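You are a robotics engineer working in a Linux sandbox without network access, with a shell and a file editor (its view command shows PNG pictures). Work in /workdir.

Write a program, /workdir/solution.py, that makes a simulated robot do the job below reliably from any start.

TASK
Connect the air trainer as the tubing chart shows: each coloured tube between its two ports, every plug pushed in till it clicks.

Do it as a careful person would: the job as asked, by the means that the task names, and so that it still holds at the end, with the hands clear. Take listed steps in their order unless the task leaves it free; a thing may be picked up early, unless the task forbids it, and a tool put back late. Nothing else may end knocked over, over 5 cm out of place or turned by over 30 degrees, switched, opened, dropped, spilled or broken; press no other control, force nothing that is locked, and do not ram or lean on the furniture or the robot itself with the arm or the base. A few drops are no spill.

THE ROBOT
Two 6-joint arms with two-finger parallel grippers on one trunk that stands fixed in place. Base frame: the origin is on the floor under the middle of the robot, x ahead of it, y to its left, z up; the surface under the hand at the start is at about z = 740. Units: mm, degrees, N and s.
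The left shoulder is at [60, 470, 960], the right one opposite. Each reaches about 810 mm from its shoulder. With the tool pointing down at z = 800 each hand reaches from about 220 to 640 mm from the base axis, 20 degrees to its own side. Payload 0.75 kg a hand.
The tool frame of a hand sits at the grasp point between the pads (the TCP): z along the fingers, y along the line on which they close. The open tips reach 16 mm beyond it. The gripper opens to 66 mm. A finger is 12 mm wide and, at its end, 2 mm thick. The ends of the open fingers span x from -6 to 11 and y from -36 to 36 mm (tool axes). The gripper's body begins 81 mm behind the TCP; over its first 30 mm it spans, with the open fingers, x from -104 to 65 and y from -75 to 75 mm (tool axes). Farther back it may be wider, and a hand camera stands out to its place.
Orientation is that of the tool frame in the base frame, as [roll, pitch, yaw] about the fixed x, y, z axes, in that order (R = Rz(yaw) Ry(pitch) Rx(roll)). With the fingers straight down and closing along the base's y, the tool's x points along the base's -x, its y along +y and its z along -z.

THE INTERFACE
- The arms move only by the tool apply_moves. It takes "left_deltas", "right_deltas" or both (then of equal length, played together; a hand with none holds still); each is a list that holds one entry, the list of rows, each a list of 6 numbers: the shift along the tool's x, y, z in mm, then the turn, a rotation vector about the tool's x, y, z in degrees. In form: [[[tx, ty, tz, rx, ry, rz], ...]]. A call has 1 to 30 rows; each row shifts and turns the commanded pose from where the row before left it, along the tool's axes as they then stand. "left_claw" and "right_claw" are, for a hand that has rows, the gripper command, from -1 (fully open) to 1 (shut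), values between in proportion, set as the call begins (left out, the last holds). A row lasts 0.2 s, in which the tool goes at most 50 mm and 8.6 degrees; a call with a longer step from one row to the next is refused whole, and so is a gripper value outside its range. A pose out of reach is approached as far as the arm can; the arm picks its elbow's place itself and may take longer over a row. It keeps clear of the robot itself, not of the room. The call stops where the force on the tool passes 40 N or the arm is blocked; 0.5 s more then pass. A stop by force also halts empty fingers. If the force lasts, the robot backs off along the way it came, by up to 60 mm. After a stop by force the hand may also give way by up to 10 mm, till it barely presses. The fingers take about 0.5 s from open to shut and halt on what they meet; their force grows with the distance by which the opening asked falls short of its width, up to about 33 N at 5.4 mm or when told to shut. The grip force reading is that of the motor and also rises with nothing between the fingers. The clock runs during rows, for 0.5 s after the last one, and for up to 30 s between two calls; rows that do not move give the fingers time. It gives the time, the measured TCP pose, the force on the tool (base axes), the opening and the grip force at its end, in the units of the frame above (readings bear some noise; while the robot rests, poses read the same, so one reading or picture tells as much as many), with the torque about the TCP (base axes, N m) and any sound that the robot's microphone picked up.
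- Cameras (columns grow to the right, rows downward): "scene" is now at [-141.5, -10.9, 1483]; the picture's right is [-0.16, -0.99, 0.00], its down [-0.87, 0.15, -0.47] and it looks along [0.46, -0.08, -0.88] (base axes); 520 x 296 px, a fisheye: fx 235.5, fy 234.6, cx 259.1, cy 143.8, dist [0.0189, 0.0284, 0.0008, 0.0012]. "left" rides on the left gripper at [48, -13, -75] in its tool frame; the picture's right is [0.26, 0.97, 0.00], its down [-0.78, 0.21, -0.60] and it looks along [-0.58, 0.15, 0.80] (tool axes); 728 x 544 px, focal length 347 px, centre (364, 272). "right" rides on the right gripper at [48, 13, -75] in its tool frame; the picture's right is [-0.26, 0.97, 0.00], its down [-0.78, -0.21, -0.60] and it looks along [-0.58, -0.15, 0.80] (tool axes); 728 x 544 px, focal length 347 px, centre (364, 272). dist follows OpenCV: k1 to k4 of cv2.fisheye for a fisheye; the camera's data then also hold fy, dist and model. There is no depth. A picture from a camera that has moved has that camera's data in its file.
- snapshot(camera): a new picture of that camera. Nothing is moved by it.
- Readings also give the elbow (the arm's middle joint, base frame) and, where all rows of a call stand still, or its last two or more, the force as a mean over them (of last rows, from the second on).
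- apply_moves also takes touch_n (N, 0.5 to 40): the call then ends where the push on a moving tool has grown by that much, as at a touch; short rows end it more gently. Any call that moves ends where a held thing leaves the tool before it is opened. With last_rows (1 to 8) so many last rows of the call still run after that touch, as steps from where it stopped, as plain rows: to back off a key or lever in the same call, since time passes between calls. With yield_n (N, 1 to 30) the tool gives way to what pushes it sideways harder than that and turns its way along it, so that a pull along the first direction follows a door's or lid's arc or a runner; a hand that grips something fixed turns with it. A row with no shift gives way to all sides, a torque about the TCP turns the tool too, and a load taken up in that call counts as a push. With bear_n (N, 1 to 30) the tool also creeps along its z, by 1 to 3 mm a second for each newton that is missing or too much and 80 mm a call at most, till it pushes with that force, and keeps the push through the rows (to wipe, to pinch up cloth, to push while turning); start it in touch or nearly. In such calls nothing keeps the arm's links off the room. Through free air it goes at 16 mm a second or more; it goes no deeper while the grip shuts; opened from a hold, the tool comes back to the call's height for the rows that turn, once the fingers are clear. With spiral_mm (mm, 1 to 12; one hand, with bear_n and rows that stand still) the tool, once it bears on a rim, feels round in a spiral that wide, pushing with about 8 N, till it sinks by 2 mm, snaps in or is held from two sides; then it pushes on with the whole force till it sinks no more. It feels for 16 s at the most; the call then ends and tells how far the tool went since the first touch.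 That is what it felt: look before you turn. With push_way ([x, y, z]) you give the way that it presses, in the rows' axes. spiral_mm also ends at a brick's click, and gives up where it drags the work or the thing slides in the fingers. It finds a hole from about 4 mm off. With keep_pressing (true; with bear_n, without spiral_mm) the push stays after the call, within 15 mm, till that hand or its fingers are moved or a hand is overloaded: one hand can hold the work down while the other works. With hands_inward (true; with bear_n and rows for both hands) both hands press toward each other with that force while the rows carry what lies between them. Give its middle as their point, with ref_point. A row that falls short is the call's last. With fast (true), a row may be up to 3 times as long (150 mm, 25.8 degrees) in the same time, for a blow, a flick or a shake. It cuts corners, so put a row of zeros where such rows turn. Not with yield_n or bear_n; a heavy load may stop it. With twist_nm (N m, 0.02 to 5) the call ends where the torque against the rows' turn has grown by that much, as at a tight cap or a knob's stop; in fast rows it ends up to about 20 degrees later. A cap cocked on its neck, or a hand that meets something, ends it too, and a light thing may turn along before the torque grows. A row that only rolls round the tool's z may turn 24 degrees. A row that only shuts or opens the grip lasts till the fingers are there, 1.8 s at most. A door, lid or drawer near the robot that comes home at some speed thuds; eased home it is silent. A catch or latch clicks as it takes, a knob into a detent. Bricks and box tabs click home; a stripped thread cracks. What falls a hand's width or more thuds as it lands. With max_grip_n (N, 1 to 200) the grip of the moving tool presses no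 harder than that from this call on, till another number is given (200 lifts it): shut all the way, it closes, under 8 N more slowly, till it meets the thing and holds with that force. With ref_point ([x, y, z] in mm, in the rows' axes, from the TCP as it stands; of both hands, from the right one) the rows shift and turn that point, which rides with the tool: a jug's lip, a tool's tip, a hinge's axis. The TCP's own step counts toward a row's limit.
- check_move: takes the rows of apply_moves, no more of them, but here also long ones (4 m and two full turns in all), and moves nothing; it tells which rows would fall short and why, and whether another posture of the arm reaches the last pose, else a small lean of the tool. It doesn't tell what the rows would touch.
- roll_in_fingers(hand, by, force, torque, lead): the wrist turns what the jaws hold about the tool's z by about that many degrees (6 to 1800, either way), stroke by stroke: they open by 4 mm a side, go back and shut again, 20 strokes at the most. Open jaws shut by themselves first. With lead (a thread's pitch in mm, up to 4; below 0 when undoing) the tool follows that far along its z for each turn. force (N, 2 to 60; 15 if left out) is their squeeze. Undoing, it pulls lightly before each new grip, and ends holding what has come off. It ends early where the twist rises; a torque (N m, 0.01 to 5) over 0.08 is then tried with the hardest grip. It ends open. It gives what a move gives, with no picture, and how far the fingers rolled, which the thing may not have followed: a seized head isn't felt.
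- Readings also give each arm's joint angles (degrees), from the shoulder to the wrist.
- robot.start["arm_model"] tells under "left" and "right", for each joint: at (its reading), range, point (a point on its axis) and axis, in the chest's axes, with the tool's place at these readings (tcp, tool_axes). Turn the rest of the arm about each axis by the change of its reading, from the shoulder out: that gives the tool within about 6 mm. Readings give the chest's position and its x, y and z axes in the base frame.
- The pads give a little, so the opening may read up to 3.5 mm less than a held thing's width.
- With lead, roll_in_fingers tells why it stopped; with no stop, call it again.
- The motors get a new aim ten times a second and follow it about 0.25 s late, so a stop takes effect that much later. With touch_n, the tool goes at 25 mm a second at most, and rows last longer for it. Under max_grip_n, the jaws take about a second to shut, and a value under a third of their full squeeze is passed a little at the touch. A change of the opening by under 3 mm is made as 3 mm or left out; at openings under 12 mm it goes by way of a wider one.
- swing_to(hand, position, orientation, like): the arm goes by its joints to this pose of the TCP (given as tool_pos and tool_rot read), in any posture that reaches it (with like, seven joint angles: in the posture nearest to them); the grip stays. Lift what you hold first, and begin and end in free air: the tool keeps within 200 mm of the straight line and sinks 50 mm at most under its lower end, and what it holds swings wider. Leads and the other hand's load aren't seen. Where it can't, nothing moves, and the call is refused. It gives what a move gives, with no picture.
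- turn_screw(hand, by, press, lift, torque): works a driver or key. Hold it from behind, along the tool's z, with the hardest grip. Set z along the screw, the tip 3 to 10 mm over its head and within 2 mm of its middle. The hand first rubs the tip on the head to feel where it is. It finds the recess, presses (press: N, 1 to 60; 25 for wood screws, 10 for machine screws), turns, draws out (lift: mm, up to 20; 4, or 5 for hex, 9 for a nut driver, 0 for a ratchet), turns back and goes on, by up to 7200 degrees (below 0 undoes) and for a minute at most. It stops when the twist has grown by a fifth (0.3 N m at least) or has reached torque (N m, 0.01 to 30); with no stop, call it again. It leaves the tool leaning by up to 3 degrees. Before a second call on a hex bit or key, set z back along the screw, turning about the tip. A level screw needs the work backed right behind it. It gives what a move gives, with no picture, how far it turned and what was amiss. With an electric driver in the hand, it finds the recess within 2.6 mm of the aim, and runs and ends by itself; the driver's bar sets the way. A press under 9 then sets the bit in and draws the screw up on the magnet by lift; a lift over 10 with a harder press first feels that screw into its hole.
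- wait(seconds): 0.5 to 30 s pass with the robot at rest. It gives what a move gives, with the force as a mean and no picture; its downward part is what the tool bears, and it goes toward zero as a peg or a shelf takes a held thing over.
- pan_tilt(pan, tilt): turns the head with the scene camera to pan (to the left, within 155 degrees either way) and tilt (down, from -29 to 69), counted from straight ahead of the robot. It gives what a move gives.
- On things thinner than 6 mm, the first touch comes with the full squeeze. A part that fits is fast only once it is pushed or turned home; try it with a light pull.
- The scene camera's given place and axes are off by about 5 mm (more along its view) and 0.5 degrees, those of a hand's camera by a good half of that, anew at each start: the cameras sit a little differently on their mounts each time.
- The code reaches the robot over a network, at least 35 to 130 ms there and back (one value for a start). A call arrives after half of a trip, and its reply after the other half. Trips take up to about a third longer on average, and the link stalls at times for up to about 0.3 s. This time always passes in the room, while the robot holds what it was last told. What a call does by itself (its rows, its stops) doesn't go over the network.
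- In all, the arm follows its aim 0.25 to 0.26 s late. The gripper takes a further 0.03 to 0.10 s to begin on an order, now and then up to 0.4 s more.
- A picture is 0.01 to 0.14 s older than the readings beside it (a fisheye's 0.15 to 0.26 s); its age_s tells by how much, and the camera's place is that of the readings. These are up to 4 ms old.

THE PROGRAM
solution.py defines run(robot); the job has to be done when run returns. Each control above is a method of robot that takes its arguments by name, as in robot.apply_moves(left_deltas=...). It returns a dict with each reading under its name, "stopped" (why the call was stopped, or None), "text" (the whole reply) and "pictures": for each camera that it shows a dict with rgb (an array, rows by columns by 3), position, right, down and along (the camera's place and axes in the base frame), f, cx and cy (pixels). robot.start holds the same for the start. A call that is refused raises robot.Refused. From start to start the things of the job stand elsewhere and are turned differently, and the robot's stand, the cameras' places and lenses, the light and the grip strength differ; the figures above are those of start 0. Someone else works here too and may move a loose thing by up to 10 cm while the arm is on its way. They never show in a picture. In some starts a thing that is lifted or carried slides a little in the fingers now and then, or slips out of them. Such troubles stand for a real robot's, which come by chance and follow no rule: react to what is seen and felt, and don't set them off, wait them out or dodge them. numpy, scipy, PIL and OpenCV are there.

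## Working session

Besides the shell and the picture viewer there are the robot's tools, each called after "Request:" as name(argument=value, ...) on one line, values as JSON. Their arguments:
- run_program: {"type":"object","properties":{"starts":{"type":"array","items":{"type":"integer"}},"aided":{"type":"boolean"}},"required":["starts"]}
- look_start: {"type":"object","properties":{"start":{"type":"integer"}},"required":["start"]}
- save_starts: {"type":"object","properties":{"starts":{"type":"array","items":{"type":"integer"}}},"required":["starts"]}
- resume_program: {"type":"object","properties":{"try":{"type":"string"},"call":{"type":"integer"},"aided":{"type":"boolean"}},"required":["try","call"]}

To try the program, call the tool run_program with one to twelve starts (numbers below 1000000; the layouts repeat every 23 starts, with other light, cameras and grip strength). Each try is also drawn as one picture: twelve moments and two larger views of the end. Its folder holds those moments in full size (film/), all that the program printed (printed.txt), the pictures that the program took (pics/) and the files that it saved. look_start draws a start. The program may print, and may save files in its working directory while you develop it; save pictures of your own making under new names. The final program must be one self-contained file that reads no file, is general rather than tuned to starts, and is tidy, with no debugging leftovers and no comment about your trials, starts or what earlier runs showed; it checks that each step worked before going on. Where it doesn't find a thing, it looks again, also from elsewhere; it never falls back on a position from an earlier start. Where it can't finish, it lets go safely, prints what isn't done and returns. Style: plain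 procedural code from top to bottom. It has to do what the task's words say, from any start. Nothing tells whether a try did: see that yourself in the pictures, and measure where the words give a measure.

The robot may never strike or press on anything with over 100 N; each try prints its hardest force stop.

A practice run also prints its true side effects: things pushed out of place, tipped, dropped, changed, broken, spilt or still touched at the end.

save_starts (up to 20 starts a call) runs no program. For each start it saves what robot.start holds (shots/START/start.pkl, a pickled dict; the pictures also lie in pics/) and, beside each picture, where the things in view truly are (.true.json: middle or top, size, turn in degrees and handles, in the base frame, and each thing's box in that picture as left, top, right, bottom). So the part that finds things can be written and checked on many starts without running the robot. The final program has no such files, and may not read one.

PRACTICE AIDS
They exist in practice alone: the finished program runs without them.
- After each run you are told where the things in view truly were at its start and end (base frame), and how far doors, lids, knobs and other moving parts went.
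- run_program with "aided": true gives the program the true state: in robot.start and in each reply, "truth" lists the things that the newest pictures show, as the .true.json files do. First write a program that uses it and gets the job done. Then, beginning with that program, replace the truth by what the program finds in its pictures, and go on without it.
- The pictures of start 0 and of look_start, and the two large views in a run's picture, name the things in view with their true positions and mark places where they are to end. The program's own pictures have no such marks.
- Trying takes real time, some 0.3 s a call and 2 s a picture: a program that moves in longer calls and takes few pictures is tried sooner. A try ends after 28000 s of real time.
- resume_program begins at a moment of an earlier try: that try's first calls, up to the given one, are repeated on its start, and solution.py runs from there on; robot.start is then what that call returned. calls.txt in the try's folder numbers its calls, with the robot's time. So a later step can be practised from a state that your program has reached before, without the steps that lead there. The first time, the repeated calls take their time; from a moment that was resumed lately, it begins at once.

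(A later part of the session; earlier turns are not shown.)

View /workdir/tmp/s_136.png

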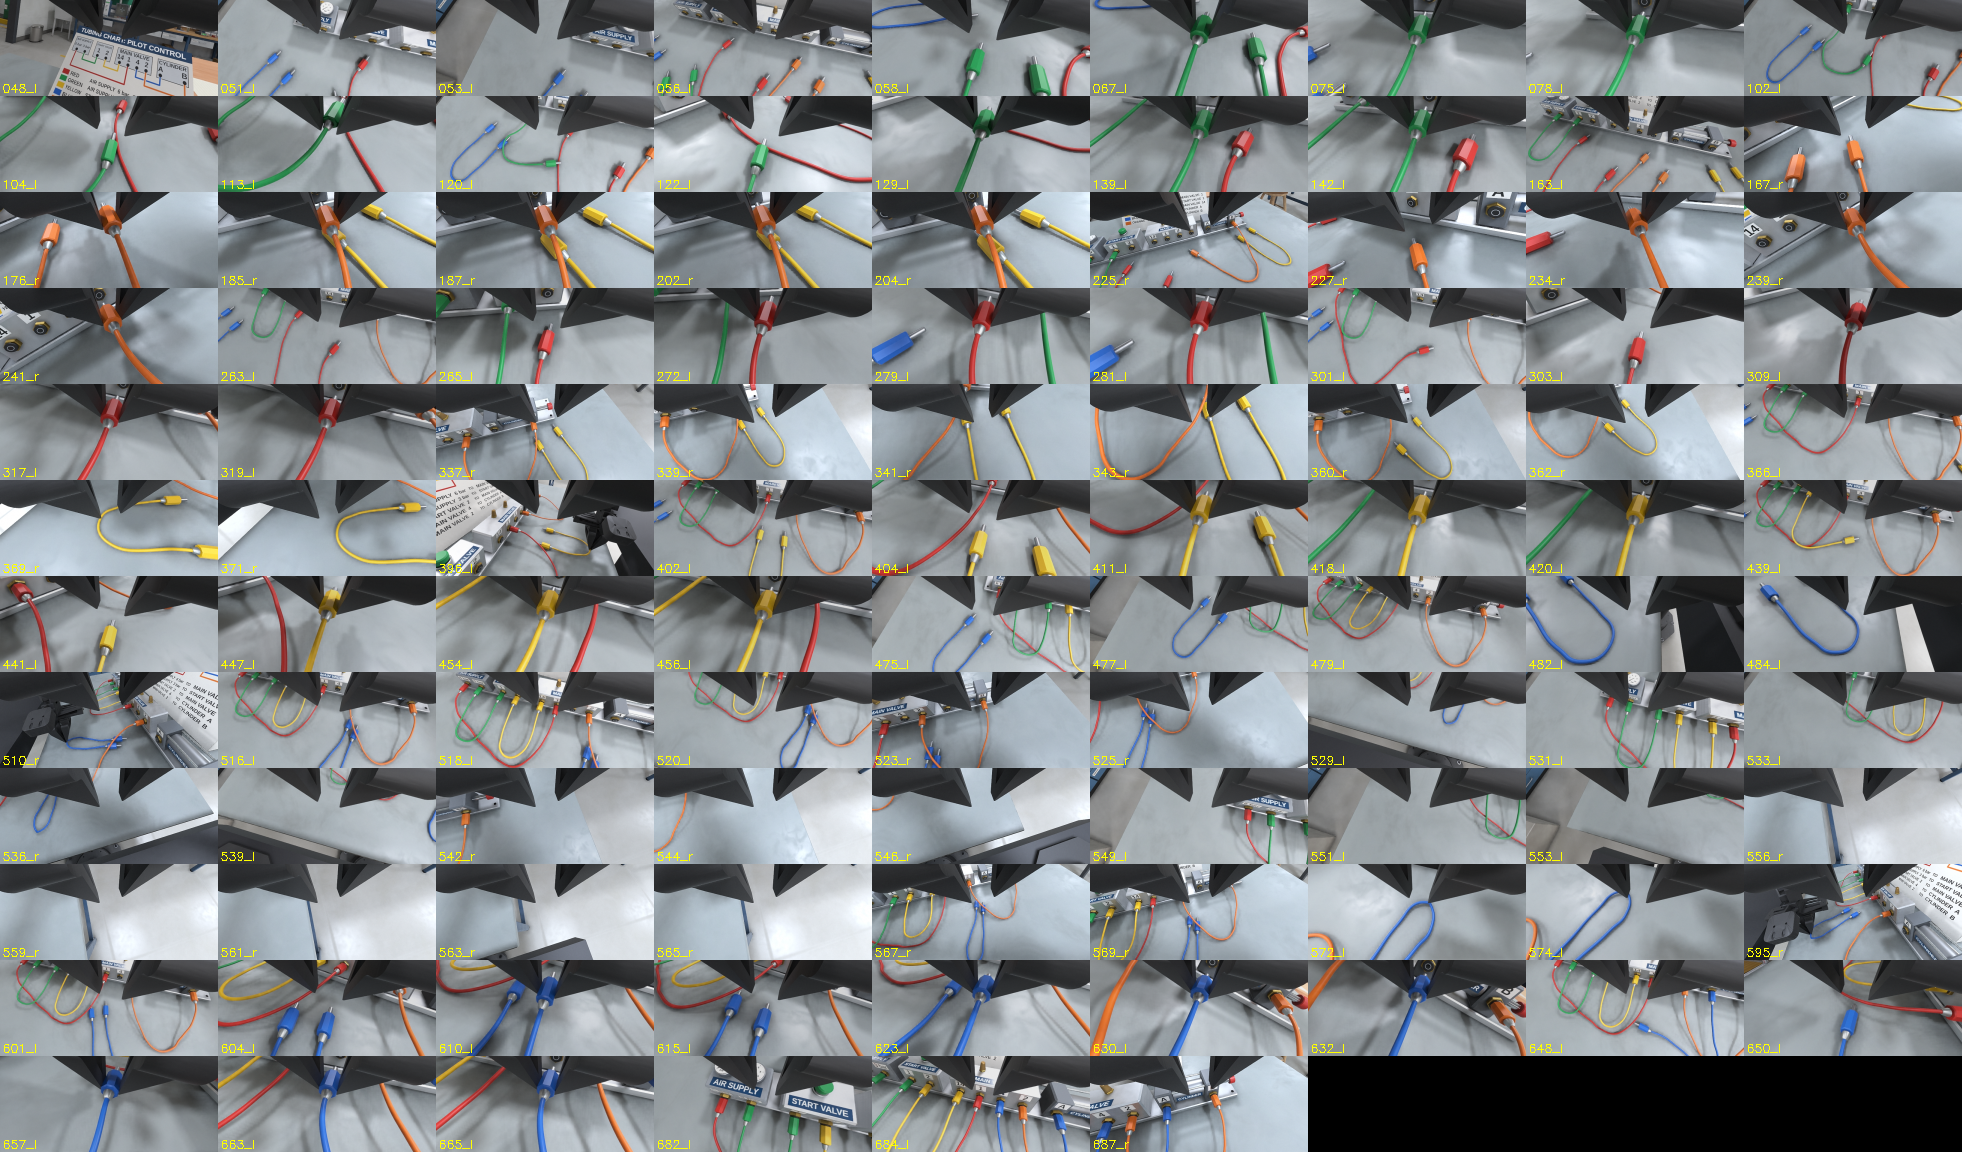

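View /workdir/tmp/s_137.png

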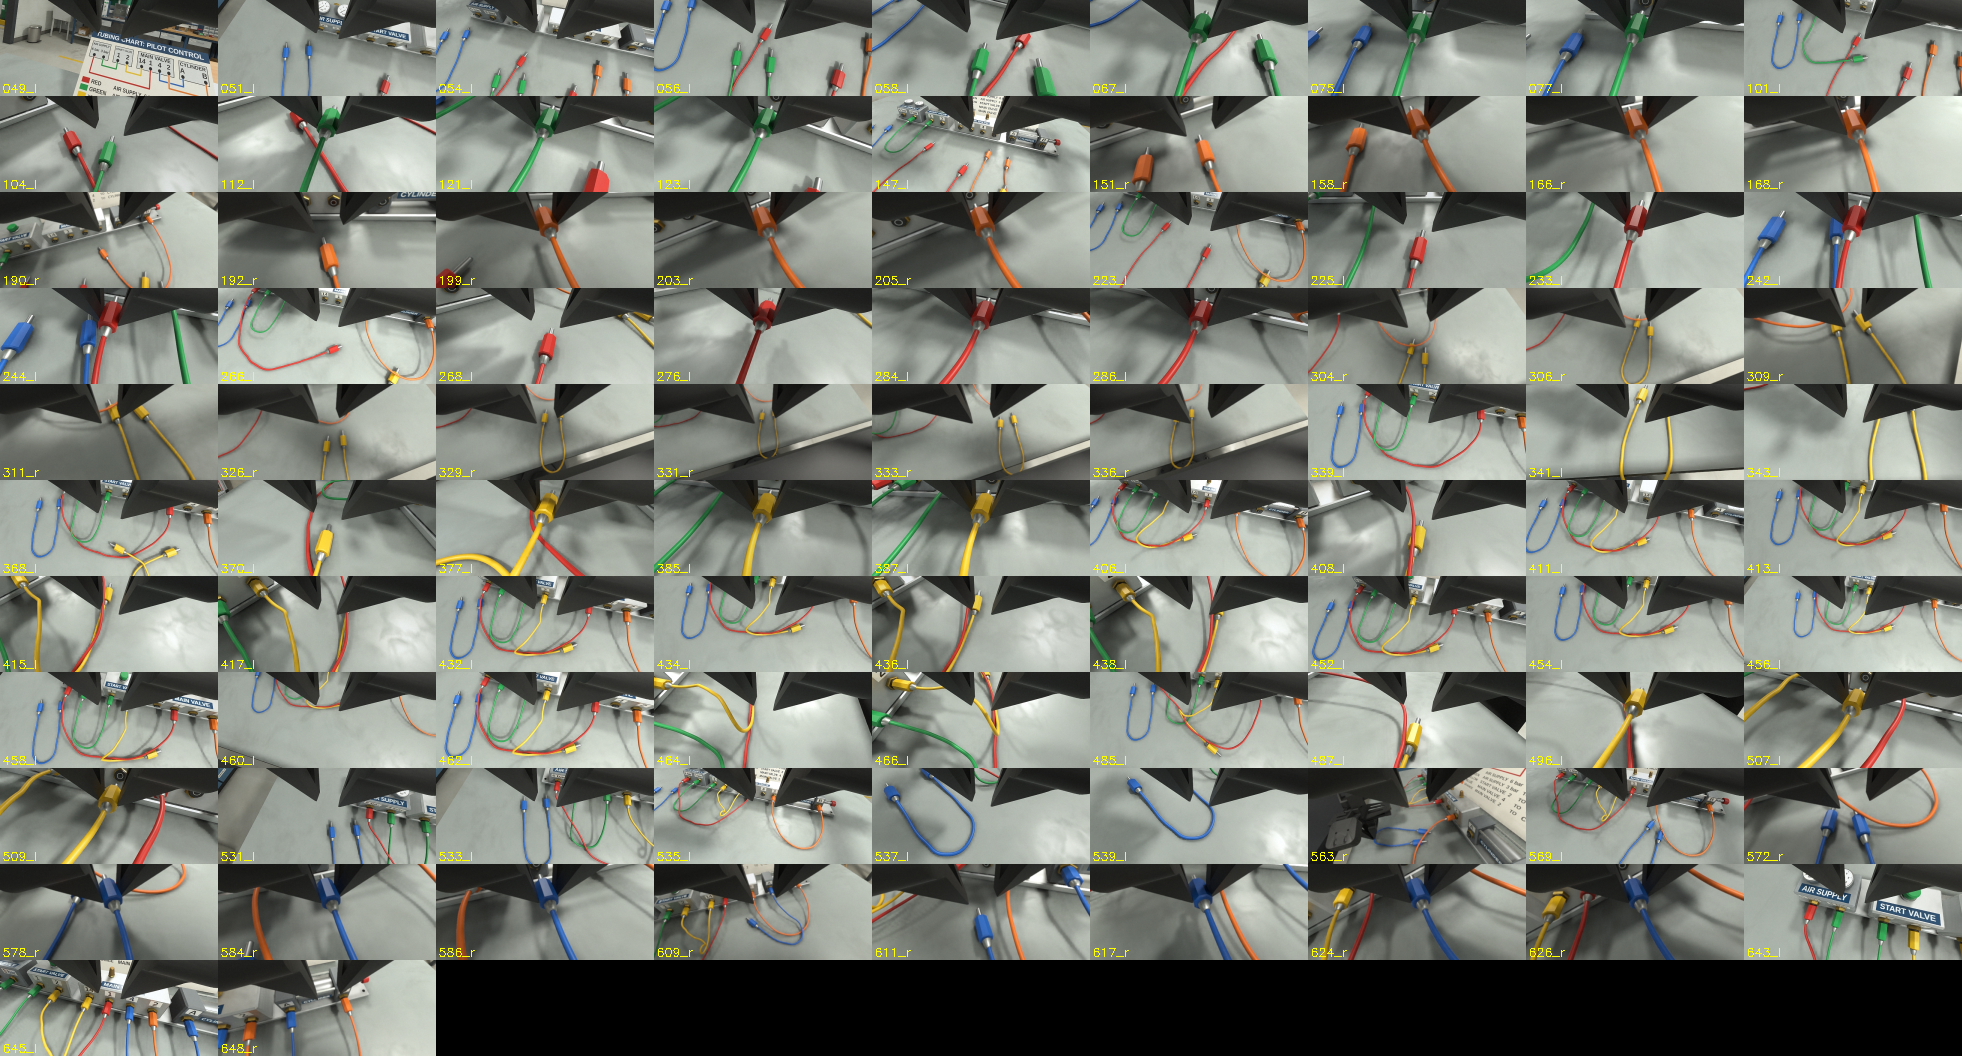

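View /workdir/tmp/s_141.png

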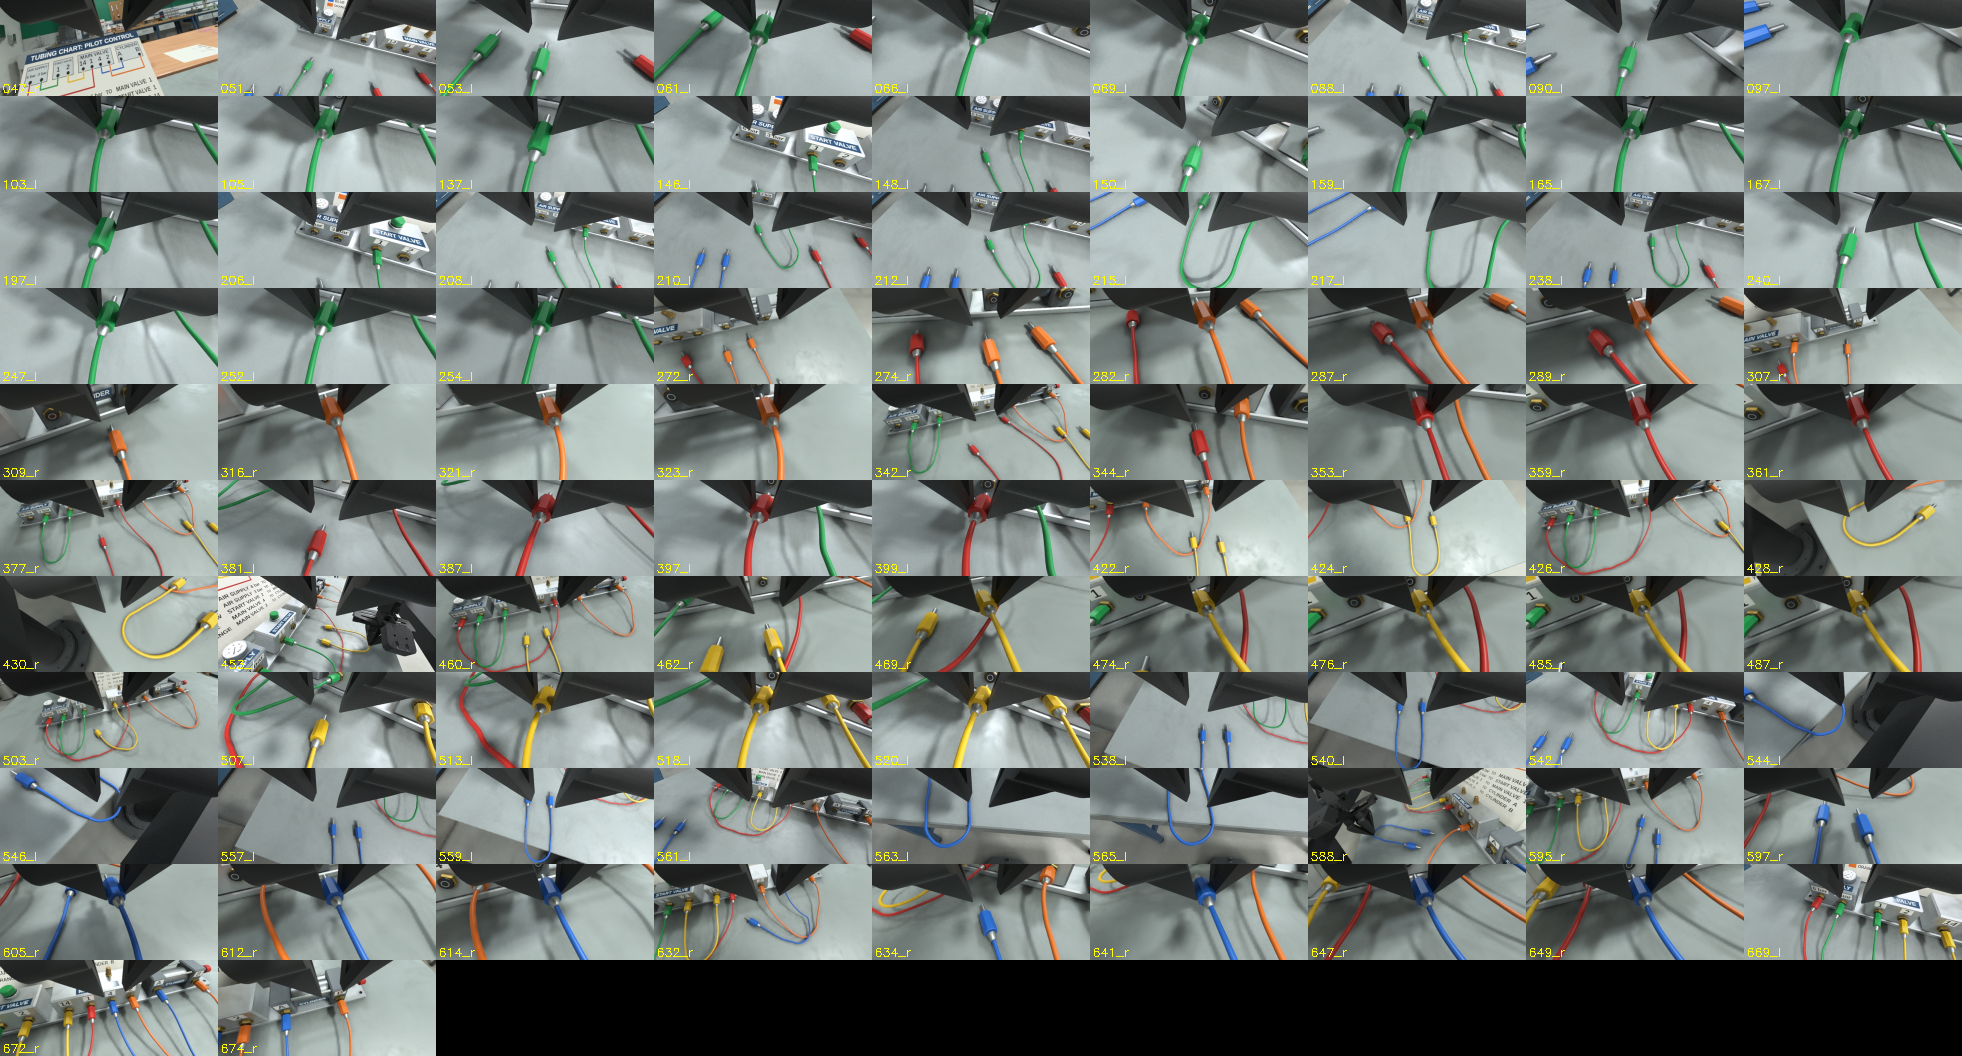

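View /workdir/tmp/s_138.png

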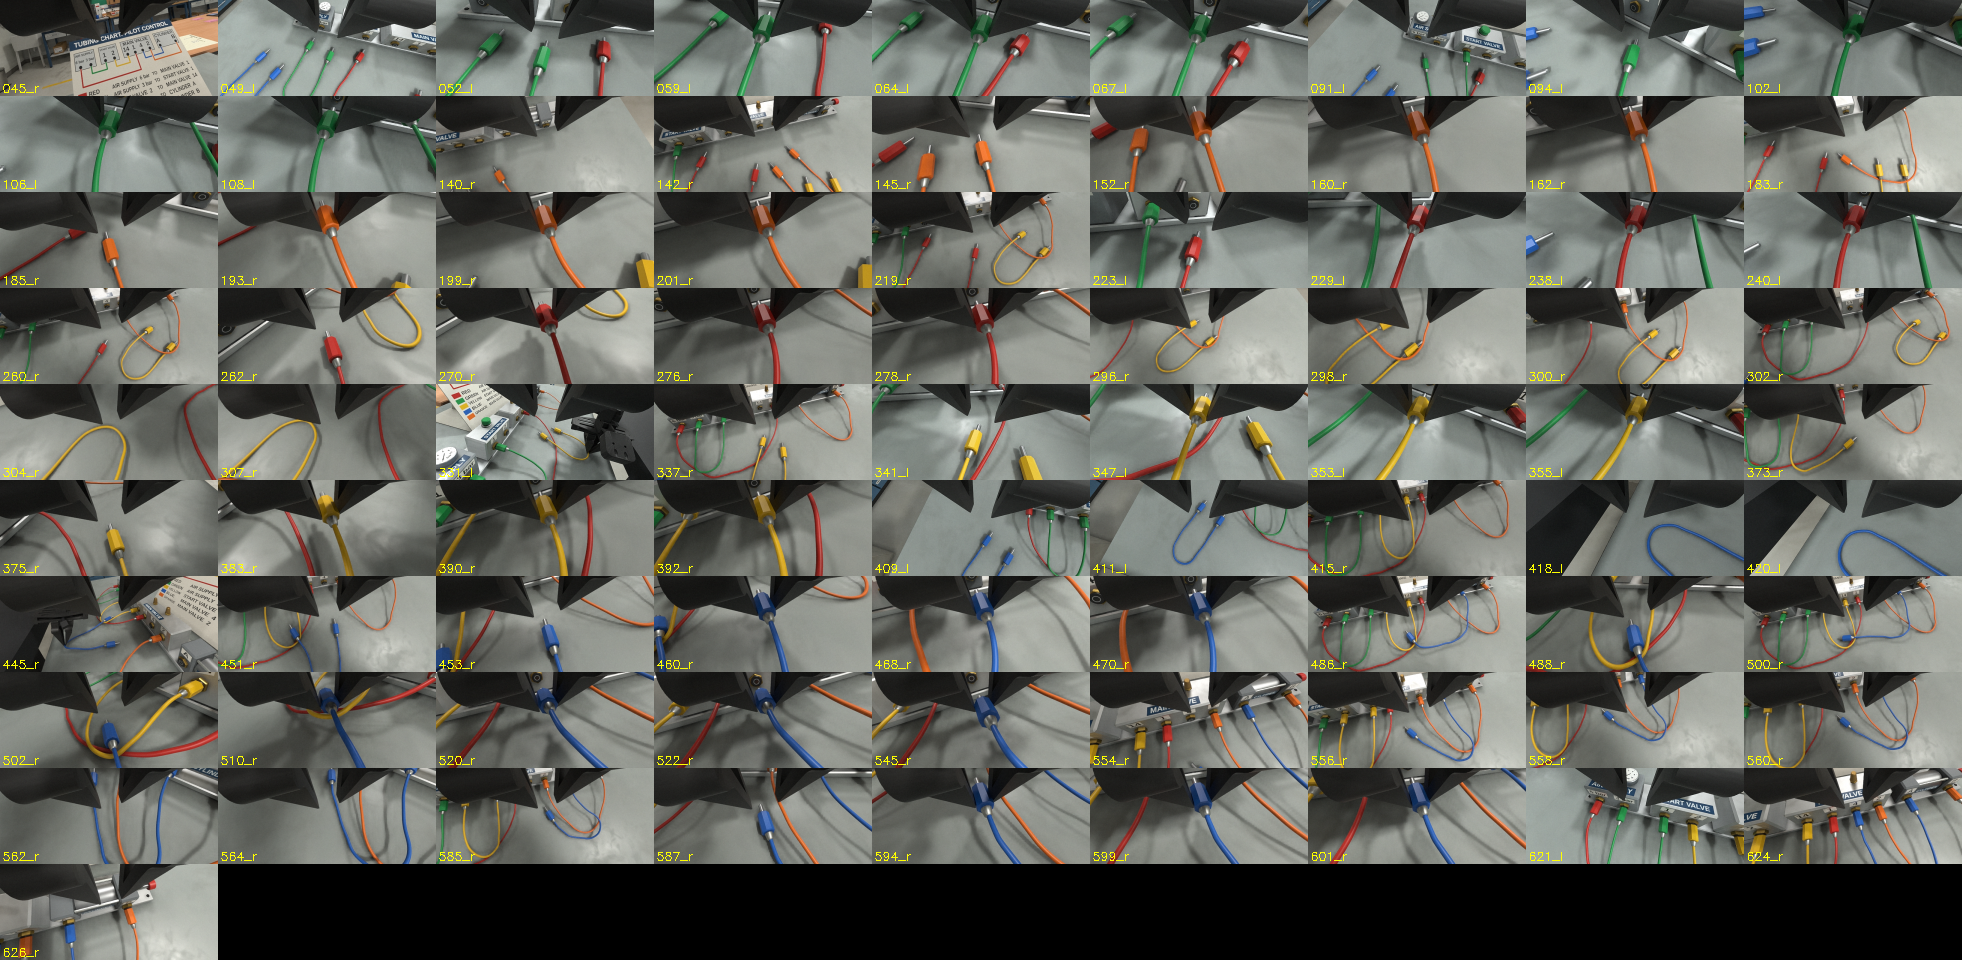

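View /workdir/tmp/s_142.png

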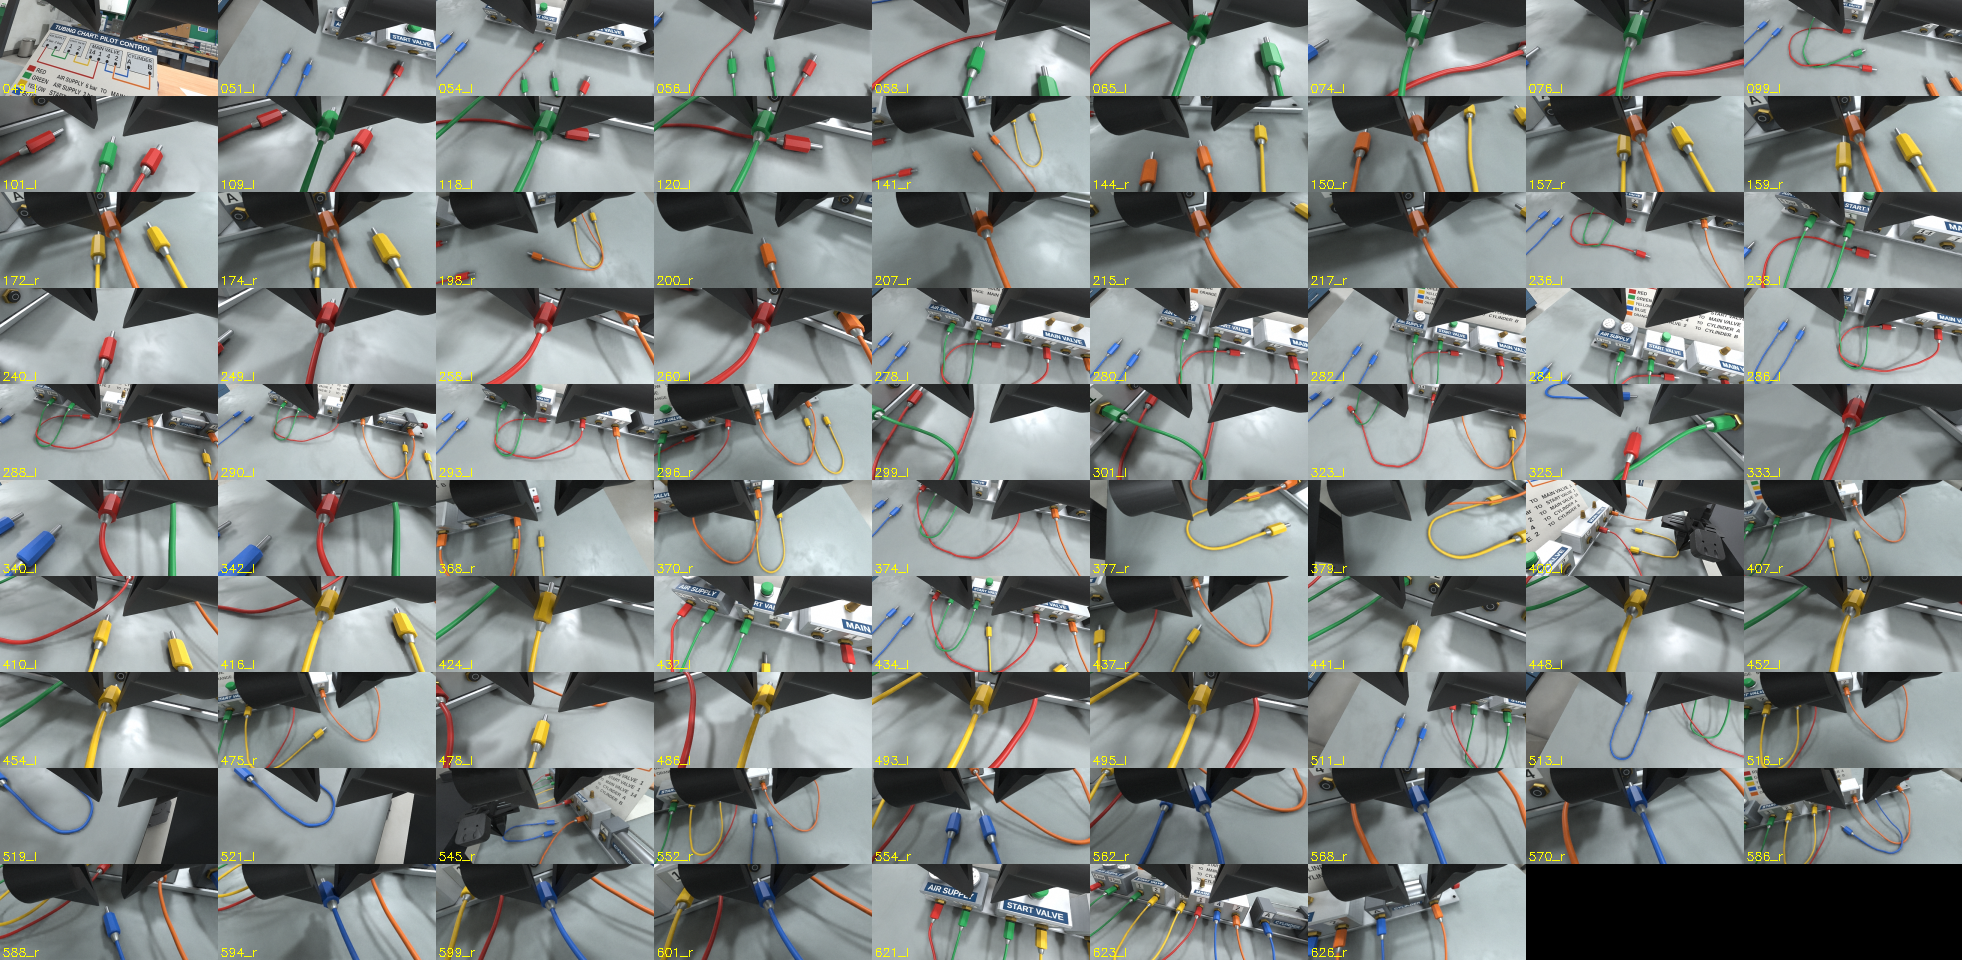

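View /workdir/tmp/s_134.png

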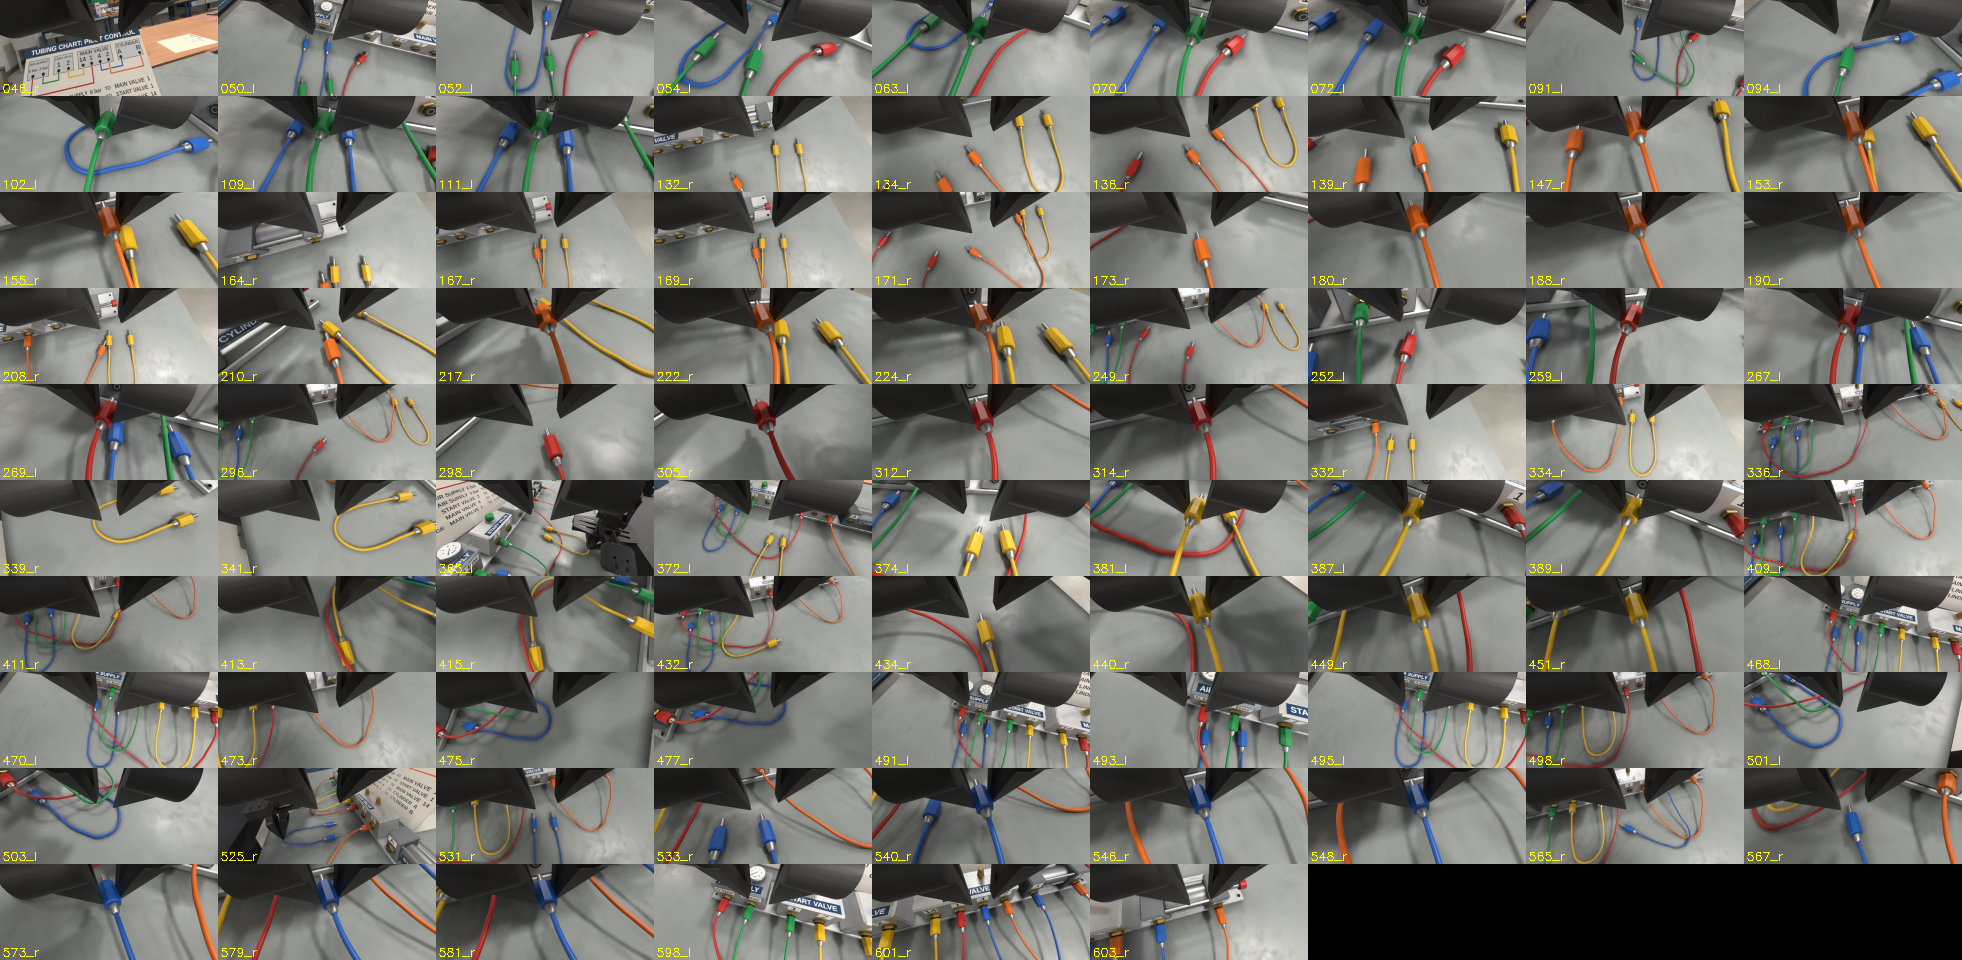

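View /workdir/tmp/s_128.png

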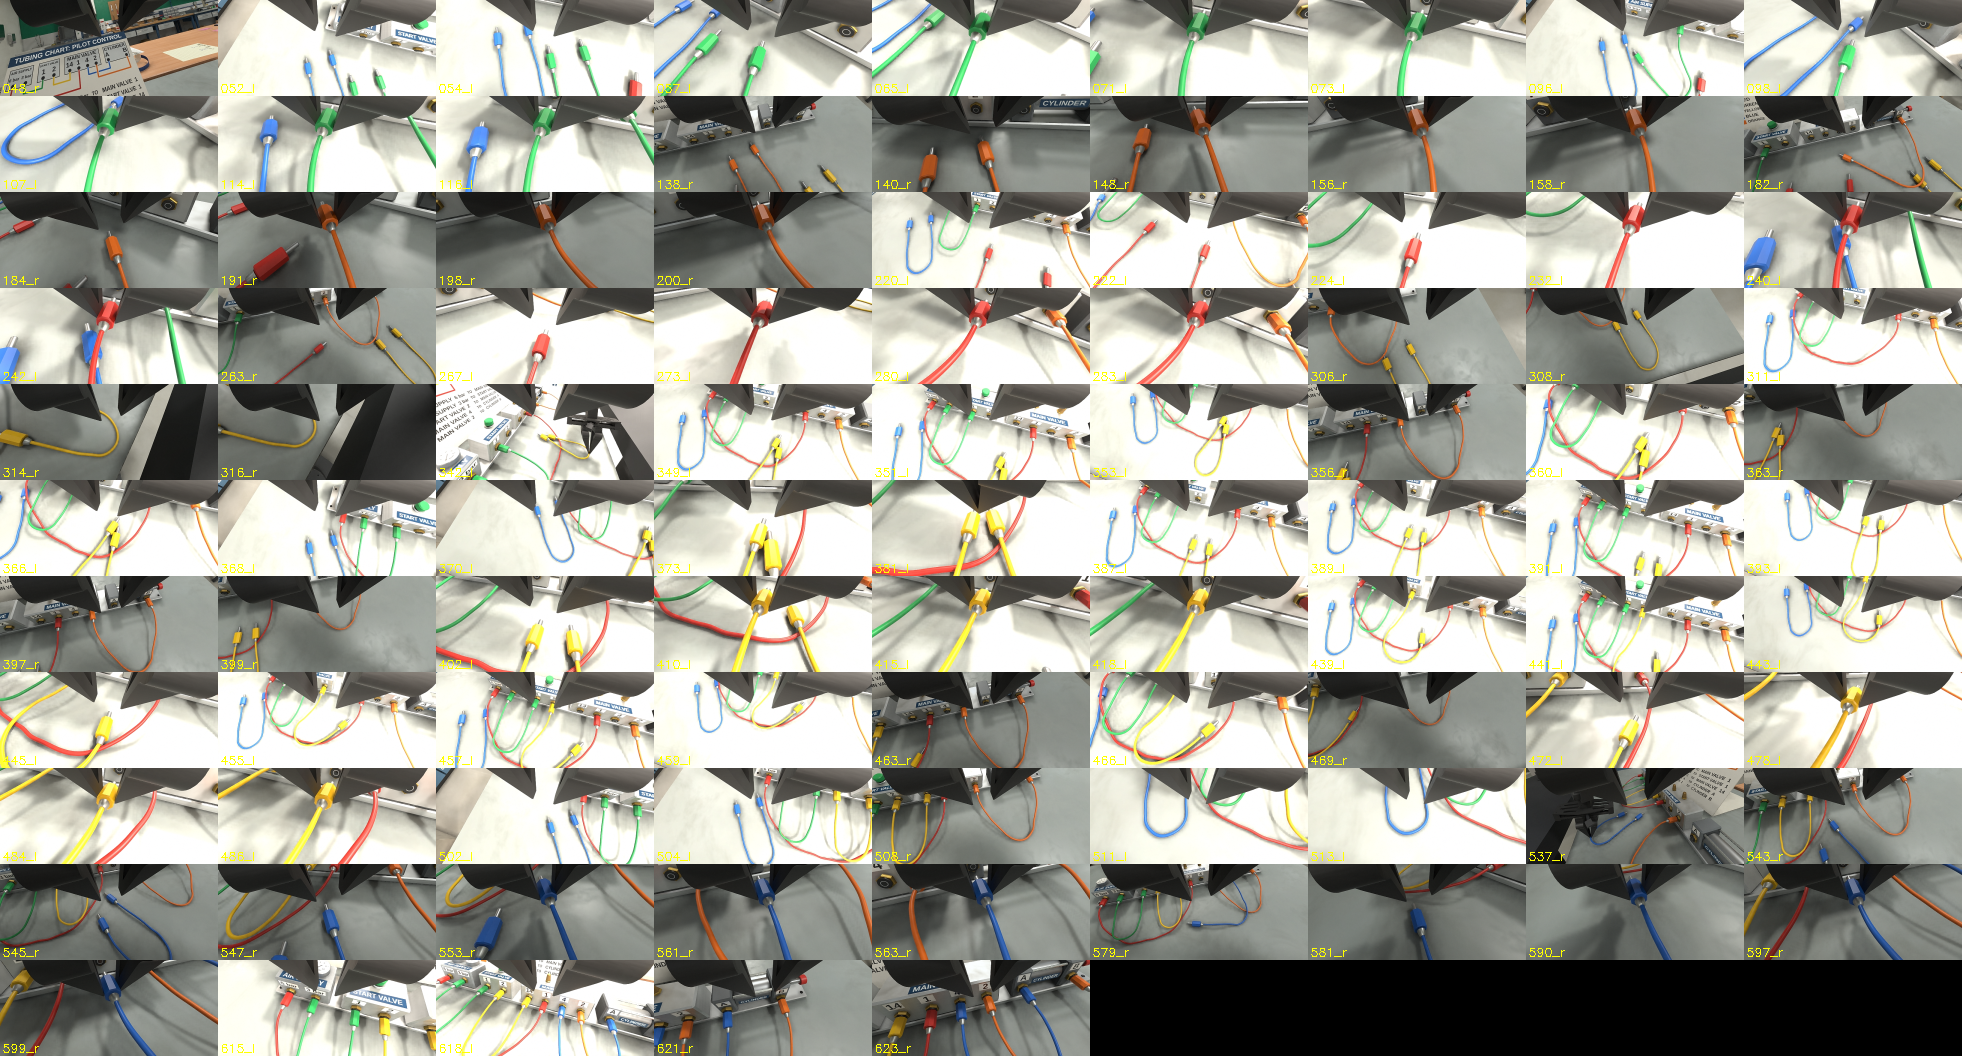

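```bash
cd /workdir && for d in runs/076_* runs/077_*; do cmp -s solution.py $d/solution.py && echo -n "same " || echo -n "DIFF($d) "; done; echo; python3 -m py_compile solution.py && echo compiles; grep -nE "^(import|from) " solution.py; grep -nE "open\(|imread|imwrite|np\.load|np\.save|pickle|truth" solution.py || echo "no file access, no aid"; sed -n 1,22p solution.py; sed -n 1820,1871p solution.py
```

```text
same same same same same same same same same same same same same same same same same same same same same same same same 
compiles
7:import itertools
9:import cv2
10:import numpy as np
11:from scipy import ndimage
no file access, no aid
"""Connect the air trainer as its tubing chart shows.

Each arm's errors are measured from the rings of the ports, and the chart is read. The plugs are found by their
colour and outline, and each is carried to its port, lined up by sight and pushed in till it clicks.
Units are mm, degrees and N. A pose is a pair (position, rotation matrix) in the base frame.
"""
import itertools

import cv2
import numpy as np
from scipy import ndimage

HANDS = ("left", "right")
JOINTS = [0, 1, 3, 4, 5, 6]
HAND_LENGTH = 200.0
UPPER_ARM_BEND = 11.24
TRUNK_FRONT = 176.0

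# The trainer: its ports in a row from left to right, and how far left of its button each lies.
PORTS = ("AIR SUPPLY 6 bar", "AIR SUPPLY 3 bar", "START VALVE 1", "START VALVE 2", "MAIN VALVE 14",
         "MAIN VALVE 1", "MAIN VALVE 4", "MAIN VALVE 2", "CYLINDER A", "CYLINDER B")
PORT_Y = np.array([159.0, 104.9, 24.8, -26.2, -104.2, -150.2, -196.1, -242.1, -310.0, -415.7])
        else:
            job["unsure"].discard(port)


def clear_hands(job):
    """Lay down what a hand still holds and take both hands away."""
    for hand in HANDS:
        if job[hand]["load"] is not None:
            set_aside(job, hand)
        park(job, hand)


def attempt(job, step, *details):
    """Do one step of the job. If an arm can't go on with it, say so and clear the hands."""
    try:
        return step(job, *details)
    except (RuntimeError, job["robot"].Refused) as trouble:
        print("Broke off a step:", trouble)
        clear_hands(job)
        return True


def missing(job):
    return [port for port in range(len(PORTS)) if port not in job["filled"] or port in job["unsure"]]


def connect_all(job):
    """Go through the tubes and check all ports, and again for what is still missing."""
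    for _ in range(5):
        job["failures"] = []
        for colour in COLOURS:
            for _ in range(9):
                if not open_ports(job, colour) or not attempt(job, advance, colour):
                    break
        attempt(job, check_ports, list(range(len(PORTS))))
        if not missing(job):
            return


def run(robot):
    job = new_job(robot)
    try:
        get_bearings(job)
        job["chart"] = read_chart(job)
        connect_all(job)
        clear_hands(job)
    except (RuntimeError, robot.Refused) as trouble:
        print("Had to give up:", trouble)
    for port in missing(job):
        print(f"Not done: no plug has clicked home in {PORTS[port]}.")
    if not missing(job):
        print("All five tubes are connected.")
```

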